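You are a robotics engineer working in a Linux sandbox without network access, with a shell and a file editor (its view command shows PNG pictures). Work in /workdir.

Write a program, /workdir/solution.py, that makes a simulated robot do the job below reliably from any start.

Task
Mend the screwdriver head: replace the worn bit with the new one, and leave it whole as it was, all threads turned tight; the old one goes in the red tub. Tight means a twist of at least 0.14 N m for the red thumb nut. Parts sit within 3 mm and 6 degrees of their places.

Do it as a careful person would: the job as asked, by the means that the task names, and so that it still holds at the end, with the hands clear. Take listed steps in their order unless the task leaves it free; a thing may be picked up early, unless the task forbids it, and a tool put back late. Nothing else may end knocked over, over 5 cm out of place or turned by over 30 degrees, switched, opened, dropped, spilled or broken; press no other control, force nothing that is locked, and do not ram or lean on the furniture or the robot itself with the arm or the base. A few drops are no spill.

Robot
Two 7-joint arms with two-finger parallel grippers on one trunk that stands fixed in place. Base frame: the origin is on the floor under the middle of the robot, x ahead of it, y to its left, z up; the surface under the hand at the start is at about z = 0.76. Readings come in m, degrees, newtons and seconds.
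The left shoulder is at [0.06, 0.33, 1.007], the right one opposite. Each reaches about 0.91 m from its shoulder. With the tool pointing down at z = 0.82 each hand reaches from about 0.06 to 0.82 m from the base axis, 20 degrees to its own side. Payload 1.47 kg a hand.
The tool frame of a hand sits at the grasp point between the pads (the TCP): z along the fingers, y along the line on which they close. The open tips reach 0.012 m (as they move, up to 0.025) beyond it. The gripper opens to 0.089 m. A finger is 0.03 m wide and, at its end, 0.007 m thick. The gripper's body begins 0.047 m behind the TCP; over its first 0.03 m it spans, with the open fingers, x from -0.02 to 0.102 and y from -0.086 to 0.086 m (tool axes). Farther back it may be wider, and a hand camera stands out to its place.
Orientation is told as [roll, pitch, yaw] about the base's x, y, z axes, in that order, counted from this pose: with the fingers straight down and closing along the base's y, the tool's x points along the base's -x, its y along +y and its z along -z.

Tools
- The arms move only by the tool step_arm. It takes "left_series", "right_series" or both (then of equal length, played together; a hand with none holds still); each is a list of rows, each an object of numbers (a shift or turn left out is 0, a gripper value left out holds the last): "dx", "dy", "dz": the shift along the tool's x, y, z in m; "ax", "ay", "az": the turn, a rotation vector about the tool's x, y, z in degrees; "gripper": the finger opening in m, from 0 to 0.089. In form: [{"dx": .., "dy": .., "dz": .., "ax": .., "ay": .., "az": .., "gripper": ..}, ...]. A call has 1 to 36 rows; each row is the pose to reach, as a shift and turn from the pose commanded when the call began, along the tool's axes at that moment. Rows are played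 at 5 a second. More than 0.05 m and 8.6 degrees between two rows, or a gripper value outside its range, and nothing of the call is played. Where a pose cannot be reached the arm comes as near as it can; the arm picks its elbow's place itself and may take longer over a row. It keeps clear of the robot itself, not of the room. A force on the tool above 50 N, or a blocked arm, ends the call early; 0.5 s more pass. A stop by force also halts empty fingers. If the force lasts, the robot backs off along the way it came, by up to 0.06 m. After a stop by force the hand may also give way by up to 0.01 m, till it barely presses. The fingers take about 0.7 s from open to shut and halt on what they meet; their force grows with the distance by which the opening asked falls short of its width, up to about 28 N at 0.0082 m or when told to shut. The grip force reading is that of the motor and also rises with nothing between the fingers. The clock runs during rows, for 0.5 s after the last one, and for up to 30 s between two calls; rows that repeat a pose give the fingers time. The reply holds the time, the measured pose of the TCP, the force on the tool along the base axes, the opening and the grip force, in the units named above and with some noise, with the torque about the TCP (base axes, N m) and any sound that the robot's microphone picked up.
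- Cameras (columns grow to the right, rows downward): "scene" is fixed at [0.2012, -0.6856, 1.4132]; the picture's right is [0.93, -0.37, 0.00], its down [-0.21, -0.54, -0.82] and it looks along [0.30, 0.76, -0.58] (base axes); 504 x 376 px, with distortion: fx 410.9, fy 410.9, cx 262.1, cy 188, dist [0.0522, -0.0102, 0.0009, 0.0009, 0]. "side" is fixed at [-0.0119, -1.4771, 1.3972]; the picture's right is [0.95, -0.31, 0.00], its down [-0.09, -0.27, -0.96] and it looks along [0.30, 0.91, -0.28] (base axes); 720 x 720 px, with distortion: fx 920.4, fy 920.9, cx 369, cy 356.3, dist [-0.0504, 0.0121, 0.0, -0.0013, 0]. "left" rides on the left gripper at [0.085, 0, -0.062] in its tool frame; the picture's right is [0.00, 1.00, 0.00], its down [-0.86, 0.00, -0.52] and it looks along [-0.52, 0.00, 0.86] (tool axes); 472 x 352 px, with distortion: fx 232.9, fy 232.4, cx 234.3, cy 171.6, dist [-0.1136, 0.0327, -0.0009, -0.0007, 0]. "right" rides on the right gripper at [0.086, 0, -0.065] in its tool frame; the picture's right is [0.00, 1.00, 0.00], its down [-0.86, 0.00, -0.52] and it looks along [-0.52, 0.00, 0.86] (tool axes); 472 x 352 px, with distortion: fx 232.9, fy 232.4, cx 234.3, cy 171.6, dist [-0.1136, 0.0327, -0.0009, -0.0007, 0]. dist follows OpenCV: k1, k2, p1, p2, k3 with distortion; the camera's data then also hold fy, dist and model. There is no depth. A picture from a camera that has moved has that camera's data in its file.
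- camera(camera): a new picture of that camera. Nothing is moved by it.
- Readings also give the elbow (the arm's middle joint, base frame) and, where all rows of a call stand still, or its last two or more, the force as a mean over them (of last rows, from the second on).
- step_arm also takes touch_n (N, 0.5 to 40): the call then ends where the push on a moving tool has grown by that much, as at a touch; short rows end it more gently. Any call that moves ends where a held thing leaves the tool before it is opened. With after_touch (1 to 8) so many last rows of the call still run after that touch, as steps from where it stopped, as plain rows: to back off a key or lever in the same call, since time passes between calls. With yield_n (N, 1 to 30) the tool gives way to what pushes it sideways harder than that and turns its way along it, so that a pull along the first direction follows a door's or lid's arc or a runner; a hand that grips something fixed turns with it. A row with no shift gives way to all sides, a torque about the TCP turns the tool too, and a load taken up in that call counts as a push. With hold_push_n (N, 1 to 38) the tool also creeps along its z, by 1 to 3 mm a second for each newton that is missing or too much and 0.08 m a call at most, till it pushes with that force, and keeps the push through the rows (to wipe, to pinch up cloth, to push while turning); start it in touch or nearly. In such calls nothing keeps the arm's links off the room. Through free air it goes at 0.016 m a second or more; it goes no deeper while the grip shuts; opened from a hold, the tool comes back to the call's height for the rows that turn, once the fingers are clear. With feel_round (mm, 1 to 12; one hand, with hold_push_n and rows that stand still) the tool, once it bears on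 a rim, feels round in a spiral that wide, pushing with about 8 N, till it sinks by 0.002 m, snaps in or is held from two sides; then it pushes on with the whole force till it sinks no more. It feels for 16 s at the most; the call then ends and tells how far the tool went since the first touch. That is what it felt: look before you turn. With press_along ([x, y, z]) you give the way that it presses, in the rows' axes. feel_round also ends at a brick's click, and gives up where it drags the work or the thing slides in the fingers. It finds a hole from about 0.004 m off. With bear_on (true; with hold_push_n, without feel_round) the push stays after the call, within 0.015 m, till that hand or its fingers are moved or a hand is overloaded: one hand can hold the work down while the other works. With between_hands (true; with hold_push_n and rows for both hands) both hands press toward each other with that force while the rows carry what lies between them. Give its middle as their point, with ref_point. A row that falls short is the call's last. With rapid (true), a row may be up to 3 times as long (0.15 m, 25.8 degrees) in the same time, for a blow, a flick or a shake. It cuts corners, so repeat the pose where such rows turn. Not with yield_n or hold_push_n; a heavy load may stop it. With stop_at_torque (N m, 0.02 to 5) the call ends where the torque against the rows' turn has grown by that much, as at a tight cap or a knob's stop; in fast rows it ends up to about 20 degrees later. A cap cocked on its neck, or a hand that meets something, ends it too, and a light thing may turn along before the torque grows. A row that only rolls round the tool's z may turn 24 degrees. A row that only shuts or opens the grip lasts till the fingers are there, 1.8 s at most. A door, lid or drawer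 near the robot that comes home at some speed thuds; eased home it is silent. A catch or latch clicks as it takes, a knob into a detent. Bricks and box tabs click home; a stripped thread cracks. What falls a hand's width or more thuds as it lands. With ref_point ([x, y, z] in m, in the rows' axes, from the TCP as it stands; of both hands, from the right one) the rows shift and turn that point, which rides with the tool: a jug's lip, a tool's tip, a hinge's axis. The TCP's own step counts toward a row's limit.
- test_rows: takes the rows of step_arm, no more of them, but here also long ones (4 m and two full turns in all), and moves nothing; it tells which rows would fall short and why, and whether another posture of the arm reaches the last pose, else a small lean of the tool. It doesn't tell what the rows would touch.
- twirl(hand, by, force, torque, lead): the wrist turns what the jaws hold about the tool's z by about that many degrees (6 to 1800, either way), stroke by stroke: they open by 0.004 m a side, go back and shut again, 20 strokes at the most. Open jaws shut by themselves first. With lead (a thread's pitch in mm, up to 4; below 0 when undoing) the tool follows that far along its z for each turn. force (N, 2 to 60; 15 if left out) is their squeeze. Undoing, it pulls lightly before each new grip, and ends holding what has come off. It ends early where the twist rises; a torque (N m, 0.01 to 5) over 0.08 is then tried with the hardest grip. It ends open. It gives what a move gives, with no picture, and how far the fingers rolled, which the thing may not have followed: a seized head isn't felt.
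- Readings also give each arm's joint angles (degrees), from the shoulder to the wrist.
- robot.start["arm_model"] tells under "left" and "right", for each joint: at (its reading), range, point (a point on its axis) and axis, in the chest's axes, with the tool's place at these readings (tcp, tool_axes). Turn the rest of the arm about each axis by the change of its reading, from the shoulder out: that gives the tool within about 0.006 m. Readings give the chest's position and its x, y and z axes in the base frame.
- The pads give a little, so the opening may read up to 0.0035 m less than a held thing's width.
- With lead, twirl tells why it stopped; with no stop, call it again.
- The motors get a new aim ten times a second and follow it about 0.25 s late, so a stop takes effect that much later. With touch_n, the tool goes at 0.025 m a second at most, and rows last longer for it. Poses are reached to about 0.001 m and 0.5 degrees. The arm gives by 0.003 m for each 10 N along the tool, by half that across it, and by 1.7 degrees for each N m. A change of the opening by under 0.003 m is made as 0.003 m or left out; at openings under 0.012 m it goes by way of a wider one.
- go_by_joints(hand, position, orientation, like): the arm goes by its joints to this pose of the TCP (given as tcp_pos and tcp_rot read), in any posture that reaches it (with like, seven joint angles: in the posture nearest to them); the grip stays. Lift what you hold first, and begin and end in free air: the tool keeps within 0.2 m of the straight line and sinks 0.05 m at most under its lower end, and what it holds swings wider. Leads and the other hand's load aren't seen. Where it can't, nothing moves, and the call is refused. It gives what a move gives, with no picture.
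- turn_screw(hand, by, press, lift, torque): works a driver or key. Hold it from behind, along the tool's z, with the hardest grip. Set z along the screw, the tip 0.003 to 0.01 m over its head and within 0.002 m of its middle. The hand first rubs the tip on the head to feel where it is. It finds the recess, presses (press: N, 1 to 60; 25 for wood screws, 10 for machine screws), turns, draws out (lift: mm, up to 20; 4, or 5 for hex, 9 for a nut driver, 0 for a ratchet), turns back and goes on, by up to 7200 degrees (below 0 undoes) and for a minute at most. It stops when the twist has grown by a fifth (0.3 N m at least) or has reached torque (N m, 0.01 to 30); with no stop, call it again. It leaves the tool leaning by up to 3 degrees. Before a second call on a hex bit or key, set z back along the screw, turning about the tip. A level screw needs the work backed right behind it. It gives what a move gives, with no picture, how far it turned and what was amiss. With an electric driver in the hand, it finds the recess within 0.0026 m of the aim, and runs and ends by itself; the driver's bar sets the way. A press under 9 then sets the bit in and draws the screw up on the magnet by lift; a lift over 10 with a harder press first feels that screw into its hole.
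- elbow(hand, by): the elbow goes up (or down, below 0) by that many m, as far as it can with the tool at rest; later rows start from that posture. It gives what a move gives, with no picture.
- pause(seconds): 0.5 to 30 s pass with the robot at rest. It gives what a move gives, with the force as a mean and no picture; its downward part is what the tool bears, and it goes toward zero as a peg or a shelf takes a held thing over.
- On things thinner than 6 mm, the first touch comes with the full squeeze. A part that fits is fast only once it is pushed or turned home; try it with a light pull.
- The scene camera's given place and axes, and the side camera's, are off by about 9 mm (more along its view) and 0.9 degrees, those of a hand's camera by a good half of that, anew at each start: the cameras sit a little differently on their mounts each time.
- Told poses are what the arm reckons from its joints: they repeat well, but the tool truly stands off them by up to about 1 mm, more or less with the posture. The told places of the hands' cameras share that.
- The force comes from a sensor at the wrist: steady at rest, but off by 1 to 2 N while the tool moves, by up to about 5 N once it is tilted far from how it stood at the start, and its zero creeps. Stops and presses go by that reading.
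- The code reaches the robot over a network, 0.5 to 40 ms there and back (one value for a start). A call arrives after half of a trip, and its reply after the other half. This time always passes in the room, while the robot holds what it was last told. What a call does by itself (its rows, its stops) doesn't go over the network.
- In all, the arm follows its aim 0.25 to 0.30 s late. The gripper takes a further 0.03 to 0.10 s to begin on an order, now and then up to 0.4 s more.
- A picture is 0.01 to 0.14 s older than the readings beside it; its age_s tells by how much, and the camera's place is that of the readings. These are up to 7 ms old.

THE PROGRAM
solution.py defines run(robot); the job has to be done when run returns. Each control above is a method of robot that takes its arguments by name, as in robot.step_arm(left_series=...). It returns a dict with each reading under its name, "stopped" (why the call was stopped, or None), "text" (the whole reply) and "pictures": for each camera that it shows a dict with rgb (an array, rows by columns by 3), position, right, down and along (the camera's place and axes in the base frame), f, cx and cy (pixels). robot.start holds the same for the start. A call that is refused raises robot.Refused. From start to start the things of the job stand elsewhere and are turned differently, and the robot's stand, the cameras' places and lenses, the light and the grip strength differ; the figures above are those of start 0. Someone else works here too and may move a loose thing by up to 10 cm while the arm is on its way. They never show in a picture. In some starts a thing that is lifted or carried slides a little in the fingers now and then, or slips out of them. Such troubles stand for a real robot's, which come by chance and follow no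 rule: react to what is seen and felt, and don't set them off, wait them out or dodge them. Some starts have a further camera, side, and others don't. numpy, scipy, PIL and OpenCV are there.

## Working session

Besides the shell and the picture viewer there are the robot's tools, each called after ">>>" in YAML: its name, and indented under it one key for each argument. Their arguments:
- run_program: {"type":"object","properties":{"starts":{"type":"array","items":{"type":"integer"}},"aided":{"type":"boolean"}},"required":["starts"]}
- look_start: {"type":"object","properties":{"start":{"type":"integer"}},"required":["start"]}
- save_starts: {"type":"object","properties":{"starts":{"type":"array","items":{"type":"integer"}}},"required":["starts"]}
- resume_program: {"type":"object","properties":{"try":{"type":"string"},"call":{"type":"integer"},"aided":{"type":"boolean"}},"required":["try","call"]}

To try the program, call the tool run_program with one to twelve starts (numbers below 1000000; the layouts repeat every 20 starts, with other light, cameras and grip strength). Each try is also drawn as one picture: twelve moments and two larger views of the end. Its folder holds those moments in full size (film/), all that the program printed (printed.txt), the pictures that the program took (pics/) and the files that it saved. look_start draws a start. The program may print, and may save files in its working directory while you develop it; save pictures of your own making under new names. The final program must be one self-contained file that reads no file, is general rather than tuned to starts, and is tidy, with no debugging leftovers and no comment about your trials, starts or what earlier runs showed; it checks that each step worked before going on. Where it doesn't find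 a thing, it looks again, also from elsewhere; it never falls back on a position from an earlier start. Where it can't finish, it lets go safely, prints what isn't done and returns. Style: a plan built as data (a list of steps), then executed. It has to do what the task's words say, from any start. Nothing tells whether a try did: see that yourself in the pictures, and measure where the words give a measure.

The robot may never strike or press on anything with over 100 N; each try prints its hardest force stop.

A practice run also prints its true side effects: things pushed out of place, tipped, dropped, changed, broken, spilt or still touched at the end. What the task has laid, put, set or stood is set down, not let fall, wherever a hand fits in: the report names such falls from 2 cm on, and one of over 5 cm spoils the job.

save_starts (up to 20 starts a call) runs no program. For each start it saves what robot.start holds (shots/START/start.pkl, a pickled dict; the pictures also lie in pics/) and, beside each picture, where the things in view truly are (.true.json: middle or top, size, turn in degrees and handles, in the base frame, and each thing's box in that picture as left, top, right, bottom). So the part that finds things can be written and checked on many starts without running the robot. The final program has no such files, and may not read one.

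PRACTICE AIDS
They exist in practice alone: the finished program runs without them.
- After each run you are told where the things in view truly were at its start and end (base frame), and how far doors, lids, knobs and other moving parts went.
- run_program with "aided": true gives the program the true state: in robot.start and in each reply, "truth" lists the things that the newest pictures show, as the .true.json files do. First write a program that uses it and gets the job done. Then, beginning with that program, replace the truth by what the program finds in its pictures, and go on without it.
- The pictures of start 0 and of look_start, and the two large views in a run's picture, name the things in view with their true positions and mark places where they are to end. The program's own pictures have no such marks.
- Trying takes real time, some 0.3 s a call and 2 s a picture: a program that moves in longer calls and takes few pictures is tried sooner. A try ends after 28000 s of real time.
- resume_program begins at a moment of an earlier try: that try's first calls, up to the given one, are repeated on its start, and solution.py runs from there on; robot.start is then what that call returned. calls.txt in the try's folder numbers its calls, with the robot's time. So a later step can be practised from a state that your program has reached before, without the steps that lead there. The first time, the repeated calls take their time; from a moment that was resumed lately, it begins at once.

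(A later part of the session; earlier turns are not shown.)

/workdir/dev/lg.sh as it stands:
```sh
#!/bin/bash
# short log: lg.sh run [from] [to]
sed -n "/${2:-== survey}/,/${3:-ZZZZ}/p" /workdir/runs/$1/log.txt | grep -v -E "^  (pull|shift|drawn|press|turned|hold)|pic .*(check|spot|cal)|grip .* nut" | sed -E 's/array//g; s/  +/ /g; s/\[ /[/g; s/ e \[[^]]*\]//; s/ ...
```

```bash
cd /workdir && cat > dev/sl.sh <<'E'
#!/bin/bash
# shorter log
W=300 /workdir/dev/lg.sh "$@" | sed -E 's/ F \[[^]]*\]//; s/([0-9]{3}_w )+([0-9]{3}_w) /..\2 /; s/ TOUCH/ T/; s/(\.[0-9]{3})[0-9]([], ])/\1\2/g; s/[()]//g; s/,//g' | grep -v "felt top -[3-6]" | cut -c1-190
E
chmod +x dev/sl.sh; for s in 3 4 6 7; do echo "## $s"; dev/sl.sh 025_start$s "== again" "== tip" | grep -v -- "-> \[\] "| head -34; done
```

```text
## 3
== again first nut t233 [30.4 -12.2 11.2 125.9 2.6 66.2 -152.3]
015_c 016_c  seen first nut at [0.470 -0.352 ] -> [0.471 -0.352 0.766 ] [0. 0. 1.] 0.0 0.87 true [0.471 -0.352 0.766] -95.0 0
 boss -0.6 t251 [0.471 -0.352 0.797] [0.0 -0.1 -120.0] w 0.015 T
 fallen -0.0 t262 [0.482 -0.345 0.789] [-0.4 -28.1 -149.9] w 0.035 T
 down first nut 1.0 t275 [0.550 -0.105 0.785] [-0.4 62.1 -93.4] w 0.022 T
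018_c 019_c  seen first nut at [0.551 -0.082] -> [0.551 -0.084 0.770] [0.1 1.  0. ] 0.0 0.62 true [0.551 -0.083 0.77] -3.0 90
 fallen -0.1 t298 [0.553 -0.065 0.789] [0.0 -27.9 -95.5] w 0.035 T
 TROUBLE the fingers did not close on the first nut t300 [0.553 -0.063 0.792] [0.2 -27.9 -95.6] w 0.0179
..041_w  TROUBLE the first nut is nowhere to be seen t396 [0.348 -0.442 0.999] [-0.2 30.9 84.4] w 0.0888
043_w 044_c 045_c  seen first nut at [0.551 -0.086] -> [0.551 -0.086 0.770] [0.08 1.  0. ] 0.0 0.65 true [0.551 -0.085 0.77] 5.0 90
 fallen 0.1 t435 [0.551 -0.105 0.789] [-0.1 -27.9 85.5] w 0.0356
 down first nut 2.4 t453 [0.555 -0.100 0.787] [-0.2 62.0 -78.6] w 0.021 T
047_c 048_c  seen first nut at [0.552 -0.081] -> [0.553 -0.080 0.766 ] [0. 0. 1.] 0.0 0.86 true [0.553 -0.081 0.766] 157.0 0
 boss -0.3 t472 [0.553 -0.081 0.797] [0.0 0.1 -0.1] w 0.015 T
 down first nut -0.1 t496 [0.551 -0.081 0.786] [-0.2 0.1 -3.3] w 0.022 T
== tip yoke t500 [-10.5 19.4 44.1 94.2 -14.2 72.2 -140.4]
## 4
== again first nut t234 [-19.5 -31.2 32.9 137.1 17.6 70.6 -166.3]
015_c 016_c  seen first nut at [0.423 -0.282] -> [0.423  -0.282 0.766 ] [0. 0. 1.] 0.0 0.87 true [0.423 -0.283 0.766] -141.0 0
 boss -0.1 t249 [0.423 -0.282 0.797] [0.0 -0.1 -179.9] w 0.015 T
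 fallen -0.6 t260 [0.434 -0.289 0.788] [-0.1 -28.1 150.1] w 0.0355
 down first nut 0.4 t274 [0.414 -0.304 0.785] [0.3 61.8 -112.1] w 0.021 T
018_c 019_c  seen first nut at [0.423 -0.282] -> [0.426 -0.284 0.770] [0.1 1.  0. ] 0.0 0.65 true [0.426 -0.283 0.77] -22.0 90
 fallen -0.6 t298 [0.428 -0.265 0.788] [0.0 -27.9 -95.3] w 0.0355
 TROUBLE the part slipped in the fingers t305 [0.422 -0.287 0.936] [0.1 19.3 -97.8] w 0.0 heard: thud 
..043_w  TROUBLE the first nut is nowhere to be seen t377 [0.457 0.237 1.001] [0.1 31.3 -158.6] w 0.0887
..066_w  TROUBLE the first nut is nowhere to be seen t452 [0.458 0.238 0.997] [0.1 31.0 -158.6] w 0.0887
== tip yoke t455 [41. 27.9 28.4 70.4 -37.4 64.4 53. ]
## 6
== again first nut t249 [14.7 -6.4 9.2 120.1 1.1 66.2 -151. ]
015_c 016_c  seen first nut at [0.527 -0.189] -> [0.528 -0.189 0.766 ] [0. 0. 1.] 0.0 0.85 true [0.528 -0.19 0.766] -118.0 0
 boss -0.2 t265 [0.527 -0.189 0.797] [0.1 0.0 -150.1] w 0.014 T
 fallen -0.3 t278 [0.539 -0.196 0.788] [0.0 -28.1 150.0] w 0.034 T
 down first nut 0.7 t292 [0.522 -0.213 0.784] [0.0 61.9 -103.3] w 0.022 T
018_c 019_c  seen first nut at [0.527 -0.190] -> [0.528 -0.192 0.770] [0.48 0.88 0. ] 0.0 0.73 true [0.528 -0.192 0.77] -13.0 90
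 fallen -0.4 t315 [0.528 -0.192 0.788] [-0.1 25.0 -118.7] w 0.035 T
 down first nut 0.1 t327 [0.528 -0.19 0.789] [0.0 24.9 -103.6] w 0.023 T
021_c 022_c  seen first nut at [0.528 -0.190] -> [0.528 -0.190 0.770] [-0.17 0.98 0. ] 0.0 0.66 true [0.528 -0.19 0.77] 2.0 90
 fallen -0.5 t352 [0.528 -0.190 0.788] [0.1 24.9 -80.0] w 0.0356
 down first nut 0.0 t363 [0.528 -0.190 0.789] [0.0 25.0 -73.1] w 0.022 T
024_c 025_c  seen first nut at [0.528 -0.189] -> [0.528 -0.189 0.770] [-0.27 0.96 0. ] 0.0 0.69 true [0.528 -0.189 0.77] 11.0 90
 fallen -0.3 t389 [0.528 -0.189 0.788] [0.0 25.1 -74.6] w 0.035 T
 TROUBLE the part slipped in the fingers t397 [0.527 -0.189 0.819] [-0.3 25.0 -73.6] w 0.0188
029_w 030_c 031_c  seen first nut at [0.528 -0.206] -> [0.528 -0.206  0.766 ] [0. 0. 1.] 0.0 0.86 true [0.528 -0.206 0.766] 32.0 180
 boss 3.0 t438 [0.529 -0.206 0.794] [0.0 0.0 -15.0] w 0.015 T
 fallen -0.4 t451 [0.539 -0.212 0.788] [0.0 -27.8 149.9] w 0.0356
 TROUBLE the fingers did not close on the first nut t452 [0.543 -0.214 0.791] [-0.1 -27.6 149.9] w 0.0
..054_w  TROUBLE the first nut is nowhere to be seen t558 [0.253 0.262 0.998] [-0.1 31.1 -175.4] w 0.0888
== tip yoke t562 [53. 29.8 46. 68.9 -52.2 90.2 90.6]
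## 7
== again first nut t237 [42.3 -41.4 -29.4 143.9 -19.8 74.3 -130.9]
015_c 016_c  seen first nut at [0.405 0.016] -> [0.405 0.016 0.766 ] [0. 0. 1.] 0.0 0.87 true [0.406 0.017 0.766] -69.0 0
 boss 0.7 t253 [0.405 0.016 0.796] [0.1 0.1 15.0] w 0.015 T
 fallen -1.3 t264 [0.392 0.02 0.787] [-0.1 -28.0 -14.7] w 0.0353
 down first nut 0.2 t280 [0.383 0.022 0.784] [0.2 62.1 165.3] w 0.022 T
018_c 019_c  seen first nut at [0.405 0.017 ] -> None true [0.406 0.018 0.77] 75.0 90
020_w 021_c 022_c  seen first nut at [0.403 0.017] -> None true [0.406 0.018 0.77] 75.0 90
..043_w  TROUBLE the first nut is nowhere to be seen t381 [0.528 -0.442 1.0] [-0.1 30.7 97.4] w 0.0884
045_w 046_c 047_c  seen first nut at [0.403 0.016] -> [0.405 0.016 0.770] [1.  0.08 0. ] 0.0 0.69 true [0.406 0.018 0.77] 75.0 90
 fallen -1.0 t415 [0.424 0.018 0.788] [0.0 -28.0 -175.5] w 0.0349
 down first nut 2.5 t427 [0.385 0.016 0.789] [0.1 62.0 -179.9] w 0.018 T
049_c 050_c  seen first nut at [0.405 0.016] -> [0.405 0.017 0.766 ] [0. 0. 1.] 0.0 0.91 true None None None
 boss 3.7 t445 [0.406 0.017 0.793] [0.0 -0.1 -90.0] w 0.015 T
 fallen -1.2 t455 [0.396 0.027 0.787] [0.0 -28.1 -45.2] w 0.0357
 TROUBLE the fingers did not close on the first nut t457 [0.396 0.029 0.790] [0.4 -28.0 -45.2] w 0.0
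..073_w  TROUBLE the first nut is nowhere to be seen t557 [0.528 -0.442 1.000] [-0.1 30.9 97.3] w 0.0888
== tip yoke t560 [4.9 -5.2 -4. 106.5 -31.8 76.9 90.4]
```

```bash
cd /workdir && ls && ls src dev && wc -l src/*.py && cat dev/mk.sh && cat src/h_job.py
```

```text
__pycache__
all_scene.png
dev
lay.py
m.png
m2.png
m3.png
pics
runs
shots
solution.py
src
start0
dev:
_all.py
base.py
base2.py
drop.py
e1.py
e10.py
e2.py
e3.py
e4.py
e5.py
e6.py
e7.py
e8.py
e9.py
ed.py
flip.py
h_job_v1.py
ld.py
lg.sh
lib.py
mk.sh
mont.py
ortho.py
sl.sh
slides.py
sol_014.py
sol_019.py
sol_021.py
sol_023.py
t1.py
t10.py
t11.py
t12.py
t13.py
t14.py
t15.py
t16.py
t17.py
t18.py
t19.py
t2.py
t20.py
t21.py
t3.py
t4.py
t5.py
t6.py
t7.py
t8.py
t9.py
x1.py

src:
a_head.py
b_pic.py
c_stand.py
d_bench.py
e_parts.py
f_hand.py
g_scene.py
h_job.py
z_dbg.py
   50 src/a_head.py
  136 src/b_pic.py
  100 src/c_stand.py
   89 src/d_bench.py
  234 src/e_parts.py
  183 src/f_hand.py
   88 src/g_scene.py
  664 src/h_job.py
   32 src/z_dbg.py
 1576 total
#!/bin/bash
cd /workdir; cat src/[a-z]_*.py > solution.py; python3 -m py_compile solution.py && echo built


# ---------------------------------------------------------------- the job

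LOOKOUTS = [(x, y) for x in (0.34, 0.54) for y in (0.27, 0.07, -0.13, -0.33, -0.53)]
ALL_ROUND = range(0, 360, 15)
TRIES = 6
THREAD_LEAD = 0.001
TIGHT = 0.19       # N m, with a margin over the twist asked
LEAN = -28.0       # the pitch at which a fallen part is taken
PROBES = np.array([0.0005 * np.sqrt(k) * heading(137.5 * k) for k in range(25)])


@dataclass
class Hold:
    """How a part sits in the fingers."""
    part: Part
    middle: np.ndarray  # from the TCP, in the tool's axes
    axis: np.ndarray    # in the tool's axes
    turn: float         # the part's yaw less the tool's
    pitch: float        # the tool's pitch when it took the part

    @property
    def upright(self):
        """The tool's pitch at which the part stands upright."""
        return float(np.degrees(np.arctan2(self.axis[0], -self.axis[2])))

    @property
    def leaning(self):
        """Whether the part was taken so that it can be given a quarter turn."""
        return abs(self.pitch - LEAN) < 1.5

    def tcp(self, middle, yaw, pitch):
        return middle - tool_axes(yaw, pitch) @ self.middle

    def sighting(self, hand):
        axes = tool_axes(*hand.turn[::-1])
        return Sighting(hand.place + axes @ self.middle, axes @ self.axis, hand.turn[2] + self.turn)


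class Job:
    def __init__(self, robot):
        self.robot, self.hand, self.parts = robot, Hand(robot, "right"), make_parts()
        self.mount, self.scene, self.hold = np.zeros(6), None, None

    # ---- looking

    def look(self, tag=""):
        reply = self.robot.camera(camera="right")
        dbg_snap(self, tag, reply)  #DBG
        return Picture(reply["pictures"]["right"], self.mount)

    def look_from(self, pose, tag="wide"):
        """A picture from this pose, or from as near to it as the arm comes."""
        self.hand.straighten()
        with contextlib.suppress(OutOfReach):
            self.hand.travel(*pose, None if self.hold else WIDE_OPEN, rest=2)
        return self.look(tag)

    def wide_views(self, near):
        """Pictures from above: of a place, then of the whole bench, then all again from the other side."""
        for angles in ((240, 270, 210), (120, 90, 150)):
            for point in [near] + sorted(LOOKOUTS, key=lambda lookout: apart(lookout, near)):
                for distance, angle in itertools.product((0.34, 0.44), angles):
                    pose = overhead(point, distance, yaw_at(point, angle))
                    if self.choose([[pose]], WIDE_OPEN, least=0.02):
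                        yield self.look_from(pose)
                        break

    def seek(self, finder, what, near, pictures=()):
        """What a finder makes of the pictures at hand or, failing that, of new ones."""
        for views in itertools.chain([pictures], ([picture] for picture in self.wide_views(near))):
            found = finder(views)
            if found is not None:
                return found
        raise Trouble(f"the {what} is nowhere to be seen")

    def close_views(self, place):
        """Two pictures of a place on the bench, a quarter turn apart, from as low as there is room."""
        for back, z in itertools.product((0, 0.05), (0.85, 0.88, 0.92, 0.96, 1.0)):
            options = [[(at(place, z) - back * heading(yaw + turn), yaw + turn, 0) for turn in (0, 45, 90)] for yaw in ALL_ROUND]
            poses = self.choose(options, WIDE_OPEN, least=0.02, sight=at(place, BENCH + 0.02))
            if poses:
                self.hand.travel(*poses[0], WIDE_OPEN, rest=1)
                first = self.look("close")
                self.hand.free_move(*poses[-1], rest=1)
                return [first, self.look("close")]
        return []

    def measure_stand(self, stand, doubt):
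        views, target = [], at(stand.middle, 0.86)
        for angle, aside in ((315, -0.05), (315, 0.05), (225, 0), (135, -0.05), (135, 0.05), (45, 0)):
            yaw = yaw_at(target, angle)
            tcp = viewpoint(target + aside * heading(yaw + 90) + 0.01 * heading(yaw), 0.225, yaw, 0)
            views.append(self.look_from((tcp, yaw, 0), "cal"))
        stand, self.mount = calibrate(views, stand, self.mount, doubt)
        log("stand", stand.middle, stand.yaw, "mount", self.mount)  #DBG
        return stand

    def check_stand(self):
        """Go over the stand and see that it is where it was; if not, measure it anew."""
        scene = self.scene
        for turn in (0, 90):
            self.hand.travel(at(scene.stand.middle, TRAVEL), self.stand_yaw(turn), rest=1)
            shift = stand_shift(self.look("check"), scene.stand)
            log("  shift", shift)  #DBG
            if shift is not None and shift < 0.0008:
                return
        scene.stand = self.measure_stand(self.seek(find_stand, "stand", scene.stand.middle), 0.0002)

    def locate(self, part):
        """Find a loose part: where it was last seen, or wherever something like it shows."""
        scene, near = self.scene, part.seen.middle
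        tried = [other.seen.middle for other in scene.others(part)] + part.not_at

        def places():
            if part.where == "bench":
                yield near
            for picture in self.wide_views(near):
                found = [sighting for sighting, _, _ in spot_part(picture, part, scene.level)]
                for sighting in sorted(found, key=lambda s: apart(s.middle, near) - 2 * s.fit)[:3]:
                    if all(apart(sighting.middle, place) > 0.015 for place in tried):
                        tried.append(sighting.middle)
                        yield sighting.middle

        for place in places():
            part.where, part.seen.middle = "bench", at(place, BENCH + part.height / 2)
            pictures = self.close_views(place)
            sighting = pictures and fit_part(part, pictures, place, scene.level)
            dbg_seen(part, place, sighting)  #DBG
            if sighting:
                part.seen = sighting
                return
            part.where = "lost"
        part.not_at.clear()
        raise Trouble(f"the {part.name} is nowhere to be seen")

    def locate_bush(self, part):
        scene = self.scene
        for _ in range(2):
            pictures = self.close_views(scene.plate)
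            middles = [find_plate([picture]) for picture in pictures]
            if pictures and all(middle is not None and apart(middle, scene.plate) < 0.02 for middle in middles):
                scene.plate = cross_fix(pictures, [at(middle, 0) for middle in middles])[:2]
                part.seen = Sighting(at(scene.plate, PLATE_TOP + part.height / 2), UP)
                dbg_seen(part, scene.plate, part.seen)  #DBG
                return
            scene.plate = self.seek(find_plate, "bit stand", scene.plate)
        raise Trouble("the bit stand cannot be made out")

    def in_tub(self, bit):
        scene = self.scene
        for picture in itertools.islice(self.wide_views(scene.tub[0]), 3):
            scene.tub = find_tub([picture]) or scene.tub
            if bit_in_tub(picture, *scene.tub):
                bit.where = "tub"
                return True
        return False

    def feel_top(self, part):
        """Touch the part's top with the fingertips, over its place on the stand: the height of its foot, or None."""
        hand, (opening, over) = self.hand, part.shoulder
        tips = self.scene.stand.point(part.out, 0, over + FINGER)
        self.over_stand(part, tips + (part.entry + 0.004) * UP, opening)
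        touched = hand.lower(tips + (part.seat - 0.005) * UP)
        show(self, "felt top %.1f" % ((hand.place[2] - tips[2] - part.seat) * 1000))  #DBG
        foot = hand.place[2] - tips[2]
        return foot if touched and foot > part.seat - 0.002 else None

    def boss_up(self, nut):
        """Feel whether a loose nut is upside down: then the fingertips pass its narrow boss and land lower."""
        hand, opening = self.hand, 0.0155
        tcp = nut.seen.middle + (nut.height / 2 + FINGER) * UP
        poses = self.choose([[(tcp - 0.004 * UP, yaw, 0)] for yaw in ALL_ROUND], opening, nut, -0.002)
        if not poses:
            raise Trouble(f"there is no room to feel the {nut.name}")
        hand.travel(tcp + 0.01 * UP, poses[0][1], opening=opening)
        touched = hand.lower(tcp - 0.009 * UP)
        depth = tcp[2] - hand.place[2]
        show(self, "boss %.1f" % (depth * 1000))  #DBG
        hand.rise(0.015, step=0.005)
        if not touched:
            raise Trouble(f"the {nut.name} is not where it was seen")
        return depth > 0.002

    # ---- choosing poses

    def choose(self, options, opening, but=None, least=0.0, sight=None):
        """Of several lists of poses (TCP, yaw, pitch), the one in reach that leaves the hand most room, or None."""
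        columns = self.scene.obstacles(but) if self.scene else np.zeros((1, 3))
        rated = []
        for poses in options:
            if all(in_reach(*pose) for pose in poses):
                room = min(hand_clearance(columns, *pose, opening, sight) for pose in poses)
                turning = abs(wrist(*poses[0][:2]) - wrist(self.hand.aim, self.hand.yaw))
                if room >= least:
                    rated.append((min(room, 0.025) - 2e-5 * turning, poses))
        return max(rated, key=lambda rating: rating[0])[1] if rated else None

    def stand_yaw(self, turn):
        """The stand's yaw plus a turn, or half a turn more if that suits the wrist better."""
        stand = self.scene.stand
        return min((stand.yaw + turn, stand.yaw + turn + 180), key=lambda yaw: abs(wrist(stand.middle, yaw) - 180))

    def over_stand(self, part, tcp, opening):
        """Bring the empty fingers over a part's place on the stand, turned so that they pass the studs and the branch."""
        hand, yaw = self.hand, self.stand_yaw(90 if part.kind == "yoke" else 0)
        if apart(hand.aim, tcp) < 0.005 and abs(wrap(hand.yaw - yaw)) < 10 and abs(hand.aim_turn[1]) < 3:
            hand.free_move(tcp, yaw)
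            hand.set_jaws(opening)
        else:
            hand.travel(tcp, yaw, opening=opening)

    # ---- taking hold and letting go

    def shut_on(self, part, across=None):
        width = self.hand.set_jaws(0)
        show(self, "grip " + part.name)  #DBG
        if abs(width - (across or part.width)) > 0.003:
            if part.where == "bench":
                part.not_at.append(part.seen.middle)
            part.where = "lost"
            raise Trouble(f"the fingers did not close on the {part.name}")

    def reach_down(self, part, tcp, slack=0.004):
        if self.hand.lower(tcp, 4) and self.hand.place[2] > tcp[2] + slack:
            part.where = "lost"
            raise Trouble(f"the fingers met something on their way to the {part.name}")

    def took(self, part, seen):
        """Note how the part sits in the fingers, which have centred it between them."""
        hand = self.hand
        axes = tool_axes(*hand.turn[::-1])
        middle, axis = (seen.middle - hand.place) @ axes * [1, 0, 1], seen.axis @ tool_axes(hand.yaw, hand.aim_turn[1])
        self.hold = Hold(part, middle, axis, seen.yaw - hand.turn[2], hand.aim_turn[1])
        part.where, hand.load = "hand", hand.width
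        log("  hold", middle * 1000, self.hold.upright)  #DBG

    def let_go(self, where):
        hand, part = self.hand, self.hold.part
        part.where, part.seen = where, self.hold.sighting(hand)
        self.hold, hand.load = None, 0.0
        hand.set_jaws(hand.width + 0.012)

    def pick_up(self, part):
        """Take the part from wherever it is."""
        foot = part.seat
        if part.where == "lost":
            self.check_stand()
            foot = self.feel_top(part)
            part.where = "lost" if foot is None else "stand"
        if part.where == "stand":
            self.take_from_stand(part, foot)
        elif part.where == "bush":
            self.locate_bush(part)
            self.take_upright(part)
        else:
            self.take_from_bench(part)

    def take_from_bench(self, part):
        """Take a loose part; one that has fallen over is first stood up, a quarter turn at a time, unless it is a bit."""
        for turns in range(7):
            self.locate(part)
            if part.kind == "nut" and part.seen.upright and self.boss_up(part):
                part.seen.axis = -UP
            if part.seen.upright:
                return self.take_upright(part)
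            self.take_fallen(part, either_end=turns == 0 and part.kind not in ("bit", "yoke"))
            if part.name == "worn bit" or part.kind == "bit" and self.hold.leaning:
                return None
            self.set_down()
        raise Trouble(f"the {part.name} does not stand up")

    def take_from_stand(self, part, foot):
        hand = self.hand
        self.check_stand()
        stand = self.scene.stand
        part.seen = Sighting(stand.point(part.out, 0, foot + part.height / 2), UP, stand.yaw)
        tcp, opening = stand.point(part.out, 0, foot + part.grip), part.width + 0.01
        above = max(foot + part.height, part.entry) + FINGER + 0.005
        if part.name == "worn bit":
            tcp = self.over_worn_bit(part, foot, opening)
        else:
            self.over_stand(part, at(tcp, above), opening)
        self.reach_down(part, tcp)
        if part.kind == "nut":
            self.undo(part)
        else:
            self.shut_on(part)
            hand.ease()
        self.took(part, Sighting(part.seen.middle + (hand.aim[2] - tcp[2]) * UP, UP, stand.yaw))
        if part.kind == "spring":
            hand.rock_up()
        self.draw(part)
        hand.rise(max(part.entry - foot - 0.01, 0.01), step=0.006)
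        hand.climb()

    def draw(self, part):
        """Draw the held part off its seat: slowly, or with a tug if the stand would come along."""
        hand = self.hand
        for way, step in ((0.018, 0.002), (0.025, 0.025)):
            start = hand.aim.copy()
            hand.rise(way, step=step)
            show(self, "drawn")  #DBG
            if hand.force[2] > -10:
< truncated lines 395-424 >
...d.rise(-0.003)
            hand.set_jaws(nut.width + 0.01)
        raise Trouble(f"the {nut.name} does not come off")

    def take_upright(self, part):
        hand, seen = self.hand, part.seen
        tcp, opening = seen.middle + (part.grip - part.height / 2) * UP, part.width + 0.012
        yaws = (seen.yaw + 90, seen.yaw + 270) if part.kind == "yoke" else ALL_ROUND
        twice = [[(tcp, yaw + turn, 0) for turn in (0, 45, 90)] for yaw in yaws] if part.kind in ("nut", "bit") else []
        poses = self.choose(twice, opening, part, 0.005) or self.choose([[(tcp, yaw, 0)] for yaw in yaws], opening, part, -0.002)
        if not poses:
            raise Trouble(f"there is no room to take the {part.name}")
        hand.travel(seen.middle + (part.height / 2 + FINGER + 0.008) * UP, poses[0][1], opening=opening)
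        self.reach_down(part, tcp)
        self.shut_on(part)
        if len(poses) > 1:
            across = heading(hand.turn[2] + 90)
            seen.middle = seen.middle + across * ((hand.place - seen.middle) @ across)
            hand.set_jaws(opening)
            hand.spin(90)
            self.shut_on(part)
        self.took(part, seen)
        hand.rise(0.02, step=0.005)
        hand.climb()

    def fallen_grip(self, part, either_end):
        """The pose and width for a fallen part: leaning back if there is room, or else in any way that gets it out."""
        seen, back = part.seen, bearing(-part.seen.axis)

        def option(yaw, pitch, ahead):
            tips = FINGER * np.cos(np.radians(pitch)) + 0.015 * np.sin(np.radians(abs(pitch)))
            return [(seen.middle + (tips - part.rest(seen.axis)) * UP - ahead * heading(yaw), yaw, pitch)]

        def anyhow(turns, shifts):
            return [option(back + turn, pitch, shift) for turn in turns for pitch in (0, 25) for shift in shifts]

        if seen.lying:
            ahead = min(part.grip - 0.002, 0.038) - part.height / 2
            ways = [(part.width, [option(back + turn, LEAN, ahead) for turn in (0, 180)[:1 + either_end]])]
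        else:
            ways = [(part.width, [option(yaw, LEAN, 0.024 - part.radius) for yaw in ALL_ROUND])]
        if part.name == "worn bit" or seen.lying and seen.axis[2]:
            ways.clear()
        if part.kind == "yoke":
            ways.append((part.width, anyhow([0], [0.006]) + anyhow([180], [-0.006])))
        else:
            ways += [(part.width, anyhow((0, 180), (-shift, shift))) for shift in (0, 0.01, part.height / 2)]
            ways += [(part.height, anyhow((90, 270), (-shift, shift))) for shift in (0, 0.01)]
        for least, (width, options) in itertools.product((0.003, -0.002), ways):
            poses = self.choose(options, width + 0.014, part, least)
            if poses:
                return poses[0], width
        raise Trouble(f"there is no room to take the {part.name}")

    def take_fallen(self, part, either_end):
        hand, seen = self.hand, part.seen
        (tcp, yaw, pitch), width = self.fallen_grip(part, either_end)
        hand.travel(tcp + 0.05 * UP, yaw, pitch, width + 0.014)
        self.reach_down(part, tcp - 0.002 * UP, 0.008)
        show(self, "fallen %.1f" % ((hand.place[2] - tcp[2]) * 1000))  #DBG
        self.shut_on(part, width)
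        if seen.lying and pitch == LEAN:
            seen.axis = -heading(yaw)
        self.took(part, seen)
        hand.rise(0.02, step=0.005)
        hand.climb()

    def set_down(self):
        """Put the held part on a free spot of the bench, with a quarter turn if it was taken for one.

        A bit stays as it was taken; an upright one only touches the bench, to tell how far it sticks out.
        """
        hand, hold, part = self.hand, self.hold, self.hold.part
        pitch = hold.pitch + (90 if hold.leaning and part.kind != "bit" else 0)
        axis = tool_axes(0, pitch) @ hold.axis
        lying = abs(axis[2]) < 0.5
        for _ in range(12):
            spot = self.scene.free_spot(part)
            middle = spot + part.rest(axis) * UP
            angles = (60, 90, 120, 240, 270, 300) if lying or part.kind == "yoke" else ALL_ROUND
            options = [[(hold.tcp(middle, yaw, pitch), yaw, pitch)] for yaw in (yaw_at(spot, a) for a in angles)]
            poses = self.choose(options, hand.width + 0.012, least=0.005)
            if not poses:
                self.scene.bare &= from_cells(spot) > 0.02
                continue
            tcp, yaw, _ = poses[0]
            hand.travel(at(spot, TRAVEL), yaw, rest=1)
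            if self.scene.still_bare(self.look("spot"), spot, part.radius + 0.025):
                break
        else:
            raise Trouble(f"there is no place for the {part.name}")
        hand.free_move(tcp + 0.03 * UP, yaw, pitch)
        if not hand.lower(tcp - 0.008 * UP, 2.5):
            raise Trouble(f"the {part.name} did not reach the bench")
        show(self, "down %s %.1f" % (part.name, (hand.place[2] - tcp[2]) * 1000))  #DBG
        hold.middle -= (hand.place[2] - tcp[2]) * UP @ tool_axes(yaw, pitch)
        if lying or part.kind != "bit":
            self.let_go("bench")
        hand.rise(0.03, step=0.01)
        hand.climb()

    def offer(self, part):
        """Bring the held part upright over its place; give the TCP at which its foot would be at the height 0."""
        hand, hold, stand = self.hand, self.hold, self.scene.stand
        middle, yaw, pitch = stand.point(part.out, 0, part.height / 2), self.stand_yaw(0), hold.upright
        if part.kind == "yoke":
            hand.travel(at(middle, TRAVEL), stand.yaw - hold.turn, rest=1)
            self.took(part, held_yoke(self.look("held"), hold.sighting(hand)))
            yaw = stand.yaw - self.hold.turn
        elif pitch > 45:
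            options = [[(hold.tcp(middle + part.seat * UP, yaw, pitch), yaw, pitch)] for yaw in ALL_ROUND]
            poses = self.choose(options, hand.width + 0.012)
            if not poses:
                raise Trouble(f"there is no way to the stand with the {part.name}")
            yaw = poses[0][1]
        base = self.hold.tcp(middle, yaw, pitch)
        hand.travel(base + (part.entry + 0.028) * UP, yaw, pitch)
        hand.free_move(base + (part.entry + 0.022) * UP, yaw)
        return base

    def start_on(self, part):
        """Find the way in with light touches; give the TCP at which the part's foot would then be at the height 0."""
        hand = self.hand
        for count in (3, len(PROBES)):
            for base in self.offer(part) + PROBES[:count]:
                hand.move(at(base, hand.aim[2]))
                if not hand.lower(base + (part.entry - 0.007) * UP) or hand.place[2] - base[2] < part.entry - 0.005:
                    return base
                show(self, "probe %.1f" % ((hand.place[2] - base[2] - part.entry) * 1000))  #DBG
                hand.rise(0.003)
        raise Trouble(f"the {part.name} does not go on")

    def put_on_stand(self, part):
        """Lower the part into its place until it bears, and let go."""
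        hand = self.hand
        if not self.hold:
            self.pick_up(part)
        self.check_stand()
        base, home = self.start_on(part), part.seat + {"nut": 0.005, "collar": 0.002}.get(part.kind, 0)
        bears = hand.lower(base + (home - 0.01) * UP, 7 if part.kind == "yoke" else 3)
        show(self, "sunk %s %.1f" % (part.name, (hand.place[2] - base[2] - home) * 1000))  #DBG
        for width in (2, 3):
            if bears and hand.place[2] - base[2] > home + 0.003:
                hand.feel_in(width)
                show(self, "felt %.1f" % ((hand.place[2] - base[2] - home) * 1000))  #DBG
        if not bears or not home - 0.004 < hand.place[2] - base[2] < part.entry - 0.005:
            raise Trouble(f"the {part.name} missed its place")
        self.let_go("stand")

    def press_home(self, collar):
        """With the fingertips on the collar, push in steps until it clicks."""
        hand = self.hand
        unloaded, start = hand.force.copy(), hand.place.copy()
        while not any("snap" in sound for sound in hand.heard) and hand.force[2] - unloaded[2] < 42 and hand.aim[2] > start[2] - 0.04:
            hand.move(hand.aim + at(hand.force - unloaded, 0) * 0.0001 - 0.0015 * UP, step=0.002)
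            show(self, "press")  #DBG
        hand.move(start + 0.003 * UP, step=0.004)
        if not any("snap" in sound for sound in hand.heard):
            collar.where = "lost"
            raise Trouble("the collar did not click")

    def tighten(self, goal):
        """Turn the held nut on in small steps; tell whether the twist reaches the goal."""
        hand, twists = self.hand, []
        while len(twists) < 20 and wrist(hand.aim, hand.yaw) > WRIST_LOW - 10:
            hand.spin(-4)
            twists.append(hand.torque[2])
            if len(twists) >= 3 and not 0.04 < np.mean(twists[-3:]) < goal:
                break
        log("  twists", np.array(twists))  #DBG
        return len(twists) >= 3 and np.mean(twists[-3:]) >= goal

    # ---- the steps of the plan

    def survey(self):
        Hand(self.robot, "left").free_move([0.22, 0.5, 1.18])
        pictures = [self.look_from(overhead((0.47, y), 0.44, 270)) for y in (0.22, 0.02, -0.18, -0.4)]
        stand = self.measure_stand(self.seek(find_stand, "stand", (0.47, -0.1), pictures), 0.02)
        for picture in pictures:
            picture.remount(self.mount)
        tub = self.seek(find_tub, "tub", stand.middle, pictures)
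        plate = self.seek(find_plate, "bit stand", stand.middle, pictures)
        self.scene = Scene(pictures, stand, tub, plate, list(self.parts.values()))
        log("tub", tub, "plate", plate)  #DBG

    def take_off(self, part):
        if part.where in ("stand", "lost"):
            self.pick_up(part)
        if self.hold:
            self.set_down()

    def scrap(self, bit):
        """Lay the bit into the tub, tilted far over, and see it lie there."""
        hand, scene = self.hand, self.scene
        if bit.where == "lost" and self.in_tub(bit):
            return
        if not self.hold:
            self.pick_up(bit)
        hold = self.hold
        scene.tub = self.seek(find_tub, "tub", scene.tub[0])
        heights = {pitch: bit.rest(tool_axes(0, pitch) @ hold.axis) for pitch in range(0, 61, 5)}
        for pitch in sorted(heights, key=lambda pitch: abs(heights[pitch] - 0.017)):
            middle = at(scene.tub[0], TUB_FLOOR + heights[pitch])
            poses = self.choose([[(hold.tcp(middle, yaw, pitch), yaw, pitch)] for yaw in ALL_ROUND], 0.016, least=0.003)
            if poses:
                break
        else:
            raise Trouble("the tub cannot be reached")
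        tcp, yaw, pitch = poses[0]
        hand.travel(tcp + 0.04 * UP, yaw, pitch)
        hand.lower(tcp - 0.012 * UP)
        show(self, "in tub %.1f" % ((hand.place[2] - tcp[2]) * 1000))  #DBG
        self.let_go("lost")
        if not self.in_tub(bit):
            raise Trouble("the worn bit does not show in the tub")

    def fit(self, part):
        self.hand.heard.clear()
        self.put_on_stand(part)
        foot = self.feel_top(part)
        if part.kind == "collar" and foot is not None and foot < part.seat + 0.005:
            self.press_home(part)
            foot = self.feel_top(part)
        if foot is None or abs(foot - part.seat) > 0.0025:
            part.where = "lost"
            raise Trouble(f"the {part.name} is not in its place")

    def screw_on(self, nut):
        hand, goal = self.hand, TIGHT
        if nut.where != "stand":
            self.put_on_stand(nut)
        tcp, opening = self.scene.stand.point(nut.out, 0, nut.seat + nut.grip + 0.001), nut.width + 0.01
        self.over_stand(nut, tcp + 0.02 * UP, opening)
        self.reach_down(nut, tcp)
        for _ in range(16):
            hand.spin_to(WRIST_HIGH)
            self.shut_on(nut)
            stopped = hand.spin_to(WRIST_LOW, lead=THREAD_LEAD, rate=9, stop_at_torque=0.09)
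            show(self, "turned")  #DBG
            tight = stopped and self.tighten(goal)
            hand.set_jaws(opening)
            if tight:
                break
            goal = max(goal - 0.01 * stopped, 0.16)
            hand.free_move(tcp)
        else:
            nut.where = "lost"
            raise Trouble(f"the {nut.name} does not get tight")
        foot = self.feel_top(nut)
        if foot is None or abs(foot - nut.seat) > 0.002:
            nut.where = "lost"
            raise Trouble(f"the {nut.name} is not down on the yoke")

    def withdraw(self):
        self.hand.climb()
        self.hand.free_move(at(self.hand.aim, 1.1))

    # ---- when a step goes wrong

    def recover(self):
        """Get the hand up and free: note a part that is gone, set down one that is still held."""
        hand = self.hand
        hand.sync()
        hand.load = 0.0
        if self.hold and hand.set_jaws(0) < 0.001:
            self.let_go("lost")
        elif not self.hold:
            hand.set_jaws(min(hand.width + 0.012, WIDE_OPEN))
        hand.move(at(hand.aim, max(hand.aim[2], TRAVEL)), step=0.01)
        hand.sync()
        if self.hold:
            hand.load = hand.width
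            self.set_down()

    def attempt(self, action, *names):
        """Do a step, starting over a few times; give what stood in the way if it could not be done."""
        fault = None
        for _ in range(TRIES):
            try:
                if fault:
                    self.recover()
                self.hand.straighten()
                getattr(self, action)(*(self.parts[name] for name in names))
                return None
            except (Trouble, self.robot.Refused) as trouble:
                fault = str(trouble)
                dbg_trouble(self, action, names, fault)  #DBG
        return fault

    def give_up(self):
        with contextlib.suppress(Trouble, self.robot.Refused):
            self.recover()
        with contextlib.suppress(Trouble, self.robot.Refused):
            if self.hold:
                self.hand.load = 0.0
                self.hand.lower(at(self.hand.aim, BENCH))
                self.let_go("lost")
            self.withdraw()


PLAN = [
    ("survey",),
    ("take_off", "first nut"),
    ("take_off", "second nut"),
    ("take_off", "yoke"),
    ("take_off", "barrel"),
    ("take_off", "spring"),
    ("take_off", "collar"),
    ("scrap", "worn bit"),
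    ("fit", "new bit"),
    ("fit", "collar"),
    ("fit", "spring"),
    ("fit", "barrel"),
    ("fit", "yoke"),
    ("screw_on", "second nut"),
    ("screw_on", "first nut"),
    ("withdraw",),
]


def run(robot):
    job = Job(robot)
    for number, step in enumerate(PLAN):
        log("==", *step, "t%.0f" % job.hand.reply["time_s"], job.hand.joints)  #DBG
        fault = job.attempt(*step)
        if fault:
            job.give_up()
            print(f"Stopped because {fault}. Not done: " + ", ".join(" ".join(step) for step in PLAN[number:]))
            return
    print("The head is whole again with the new bit, and the worn bit lies in the tub.")
```

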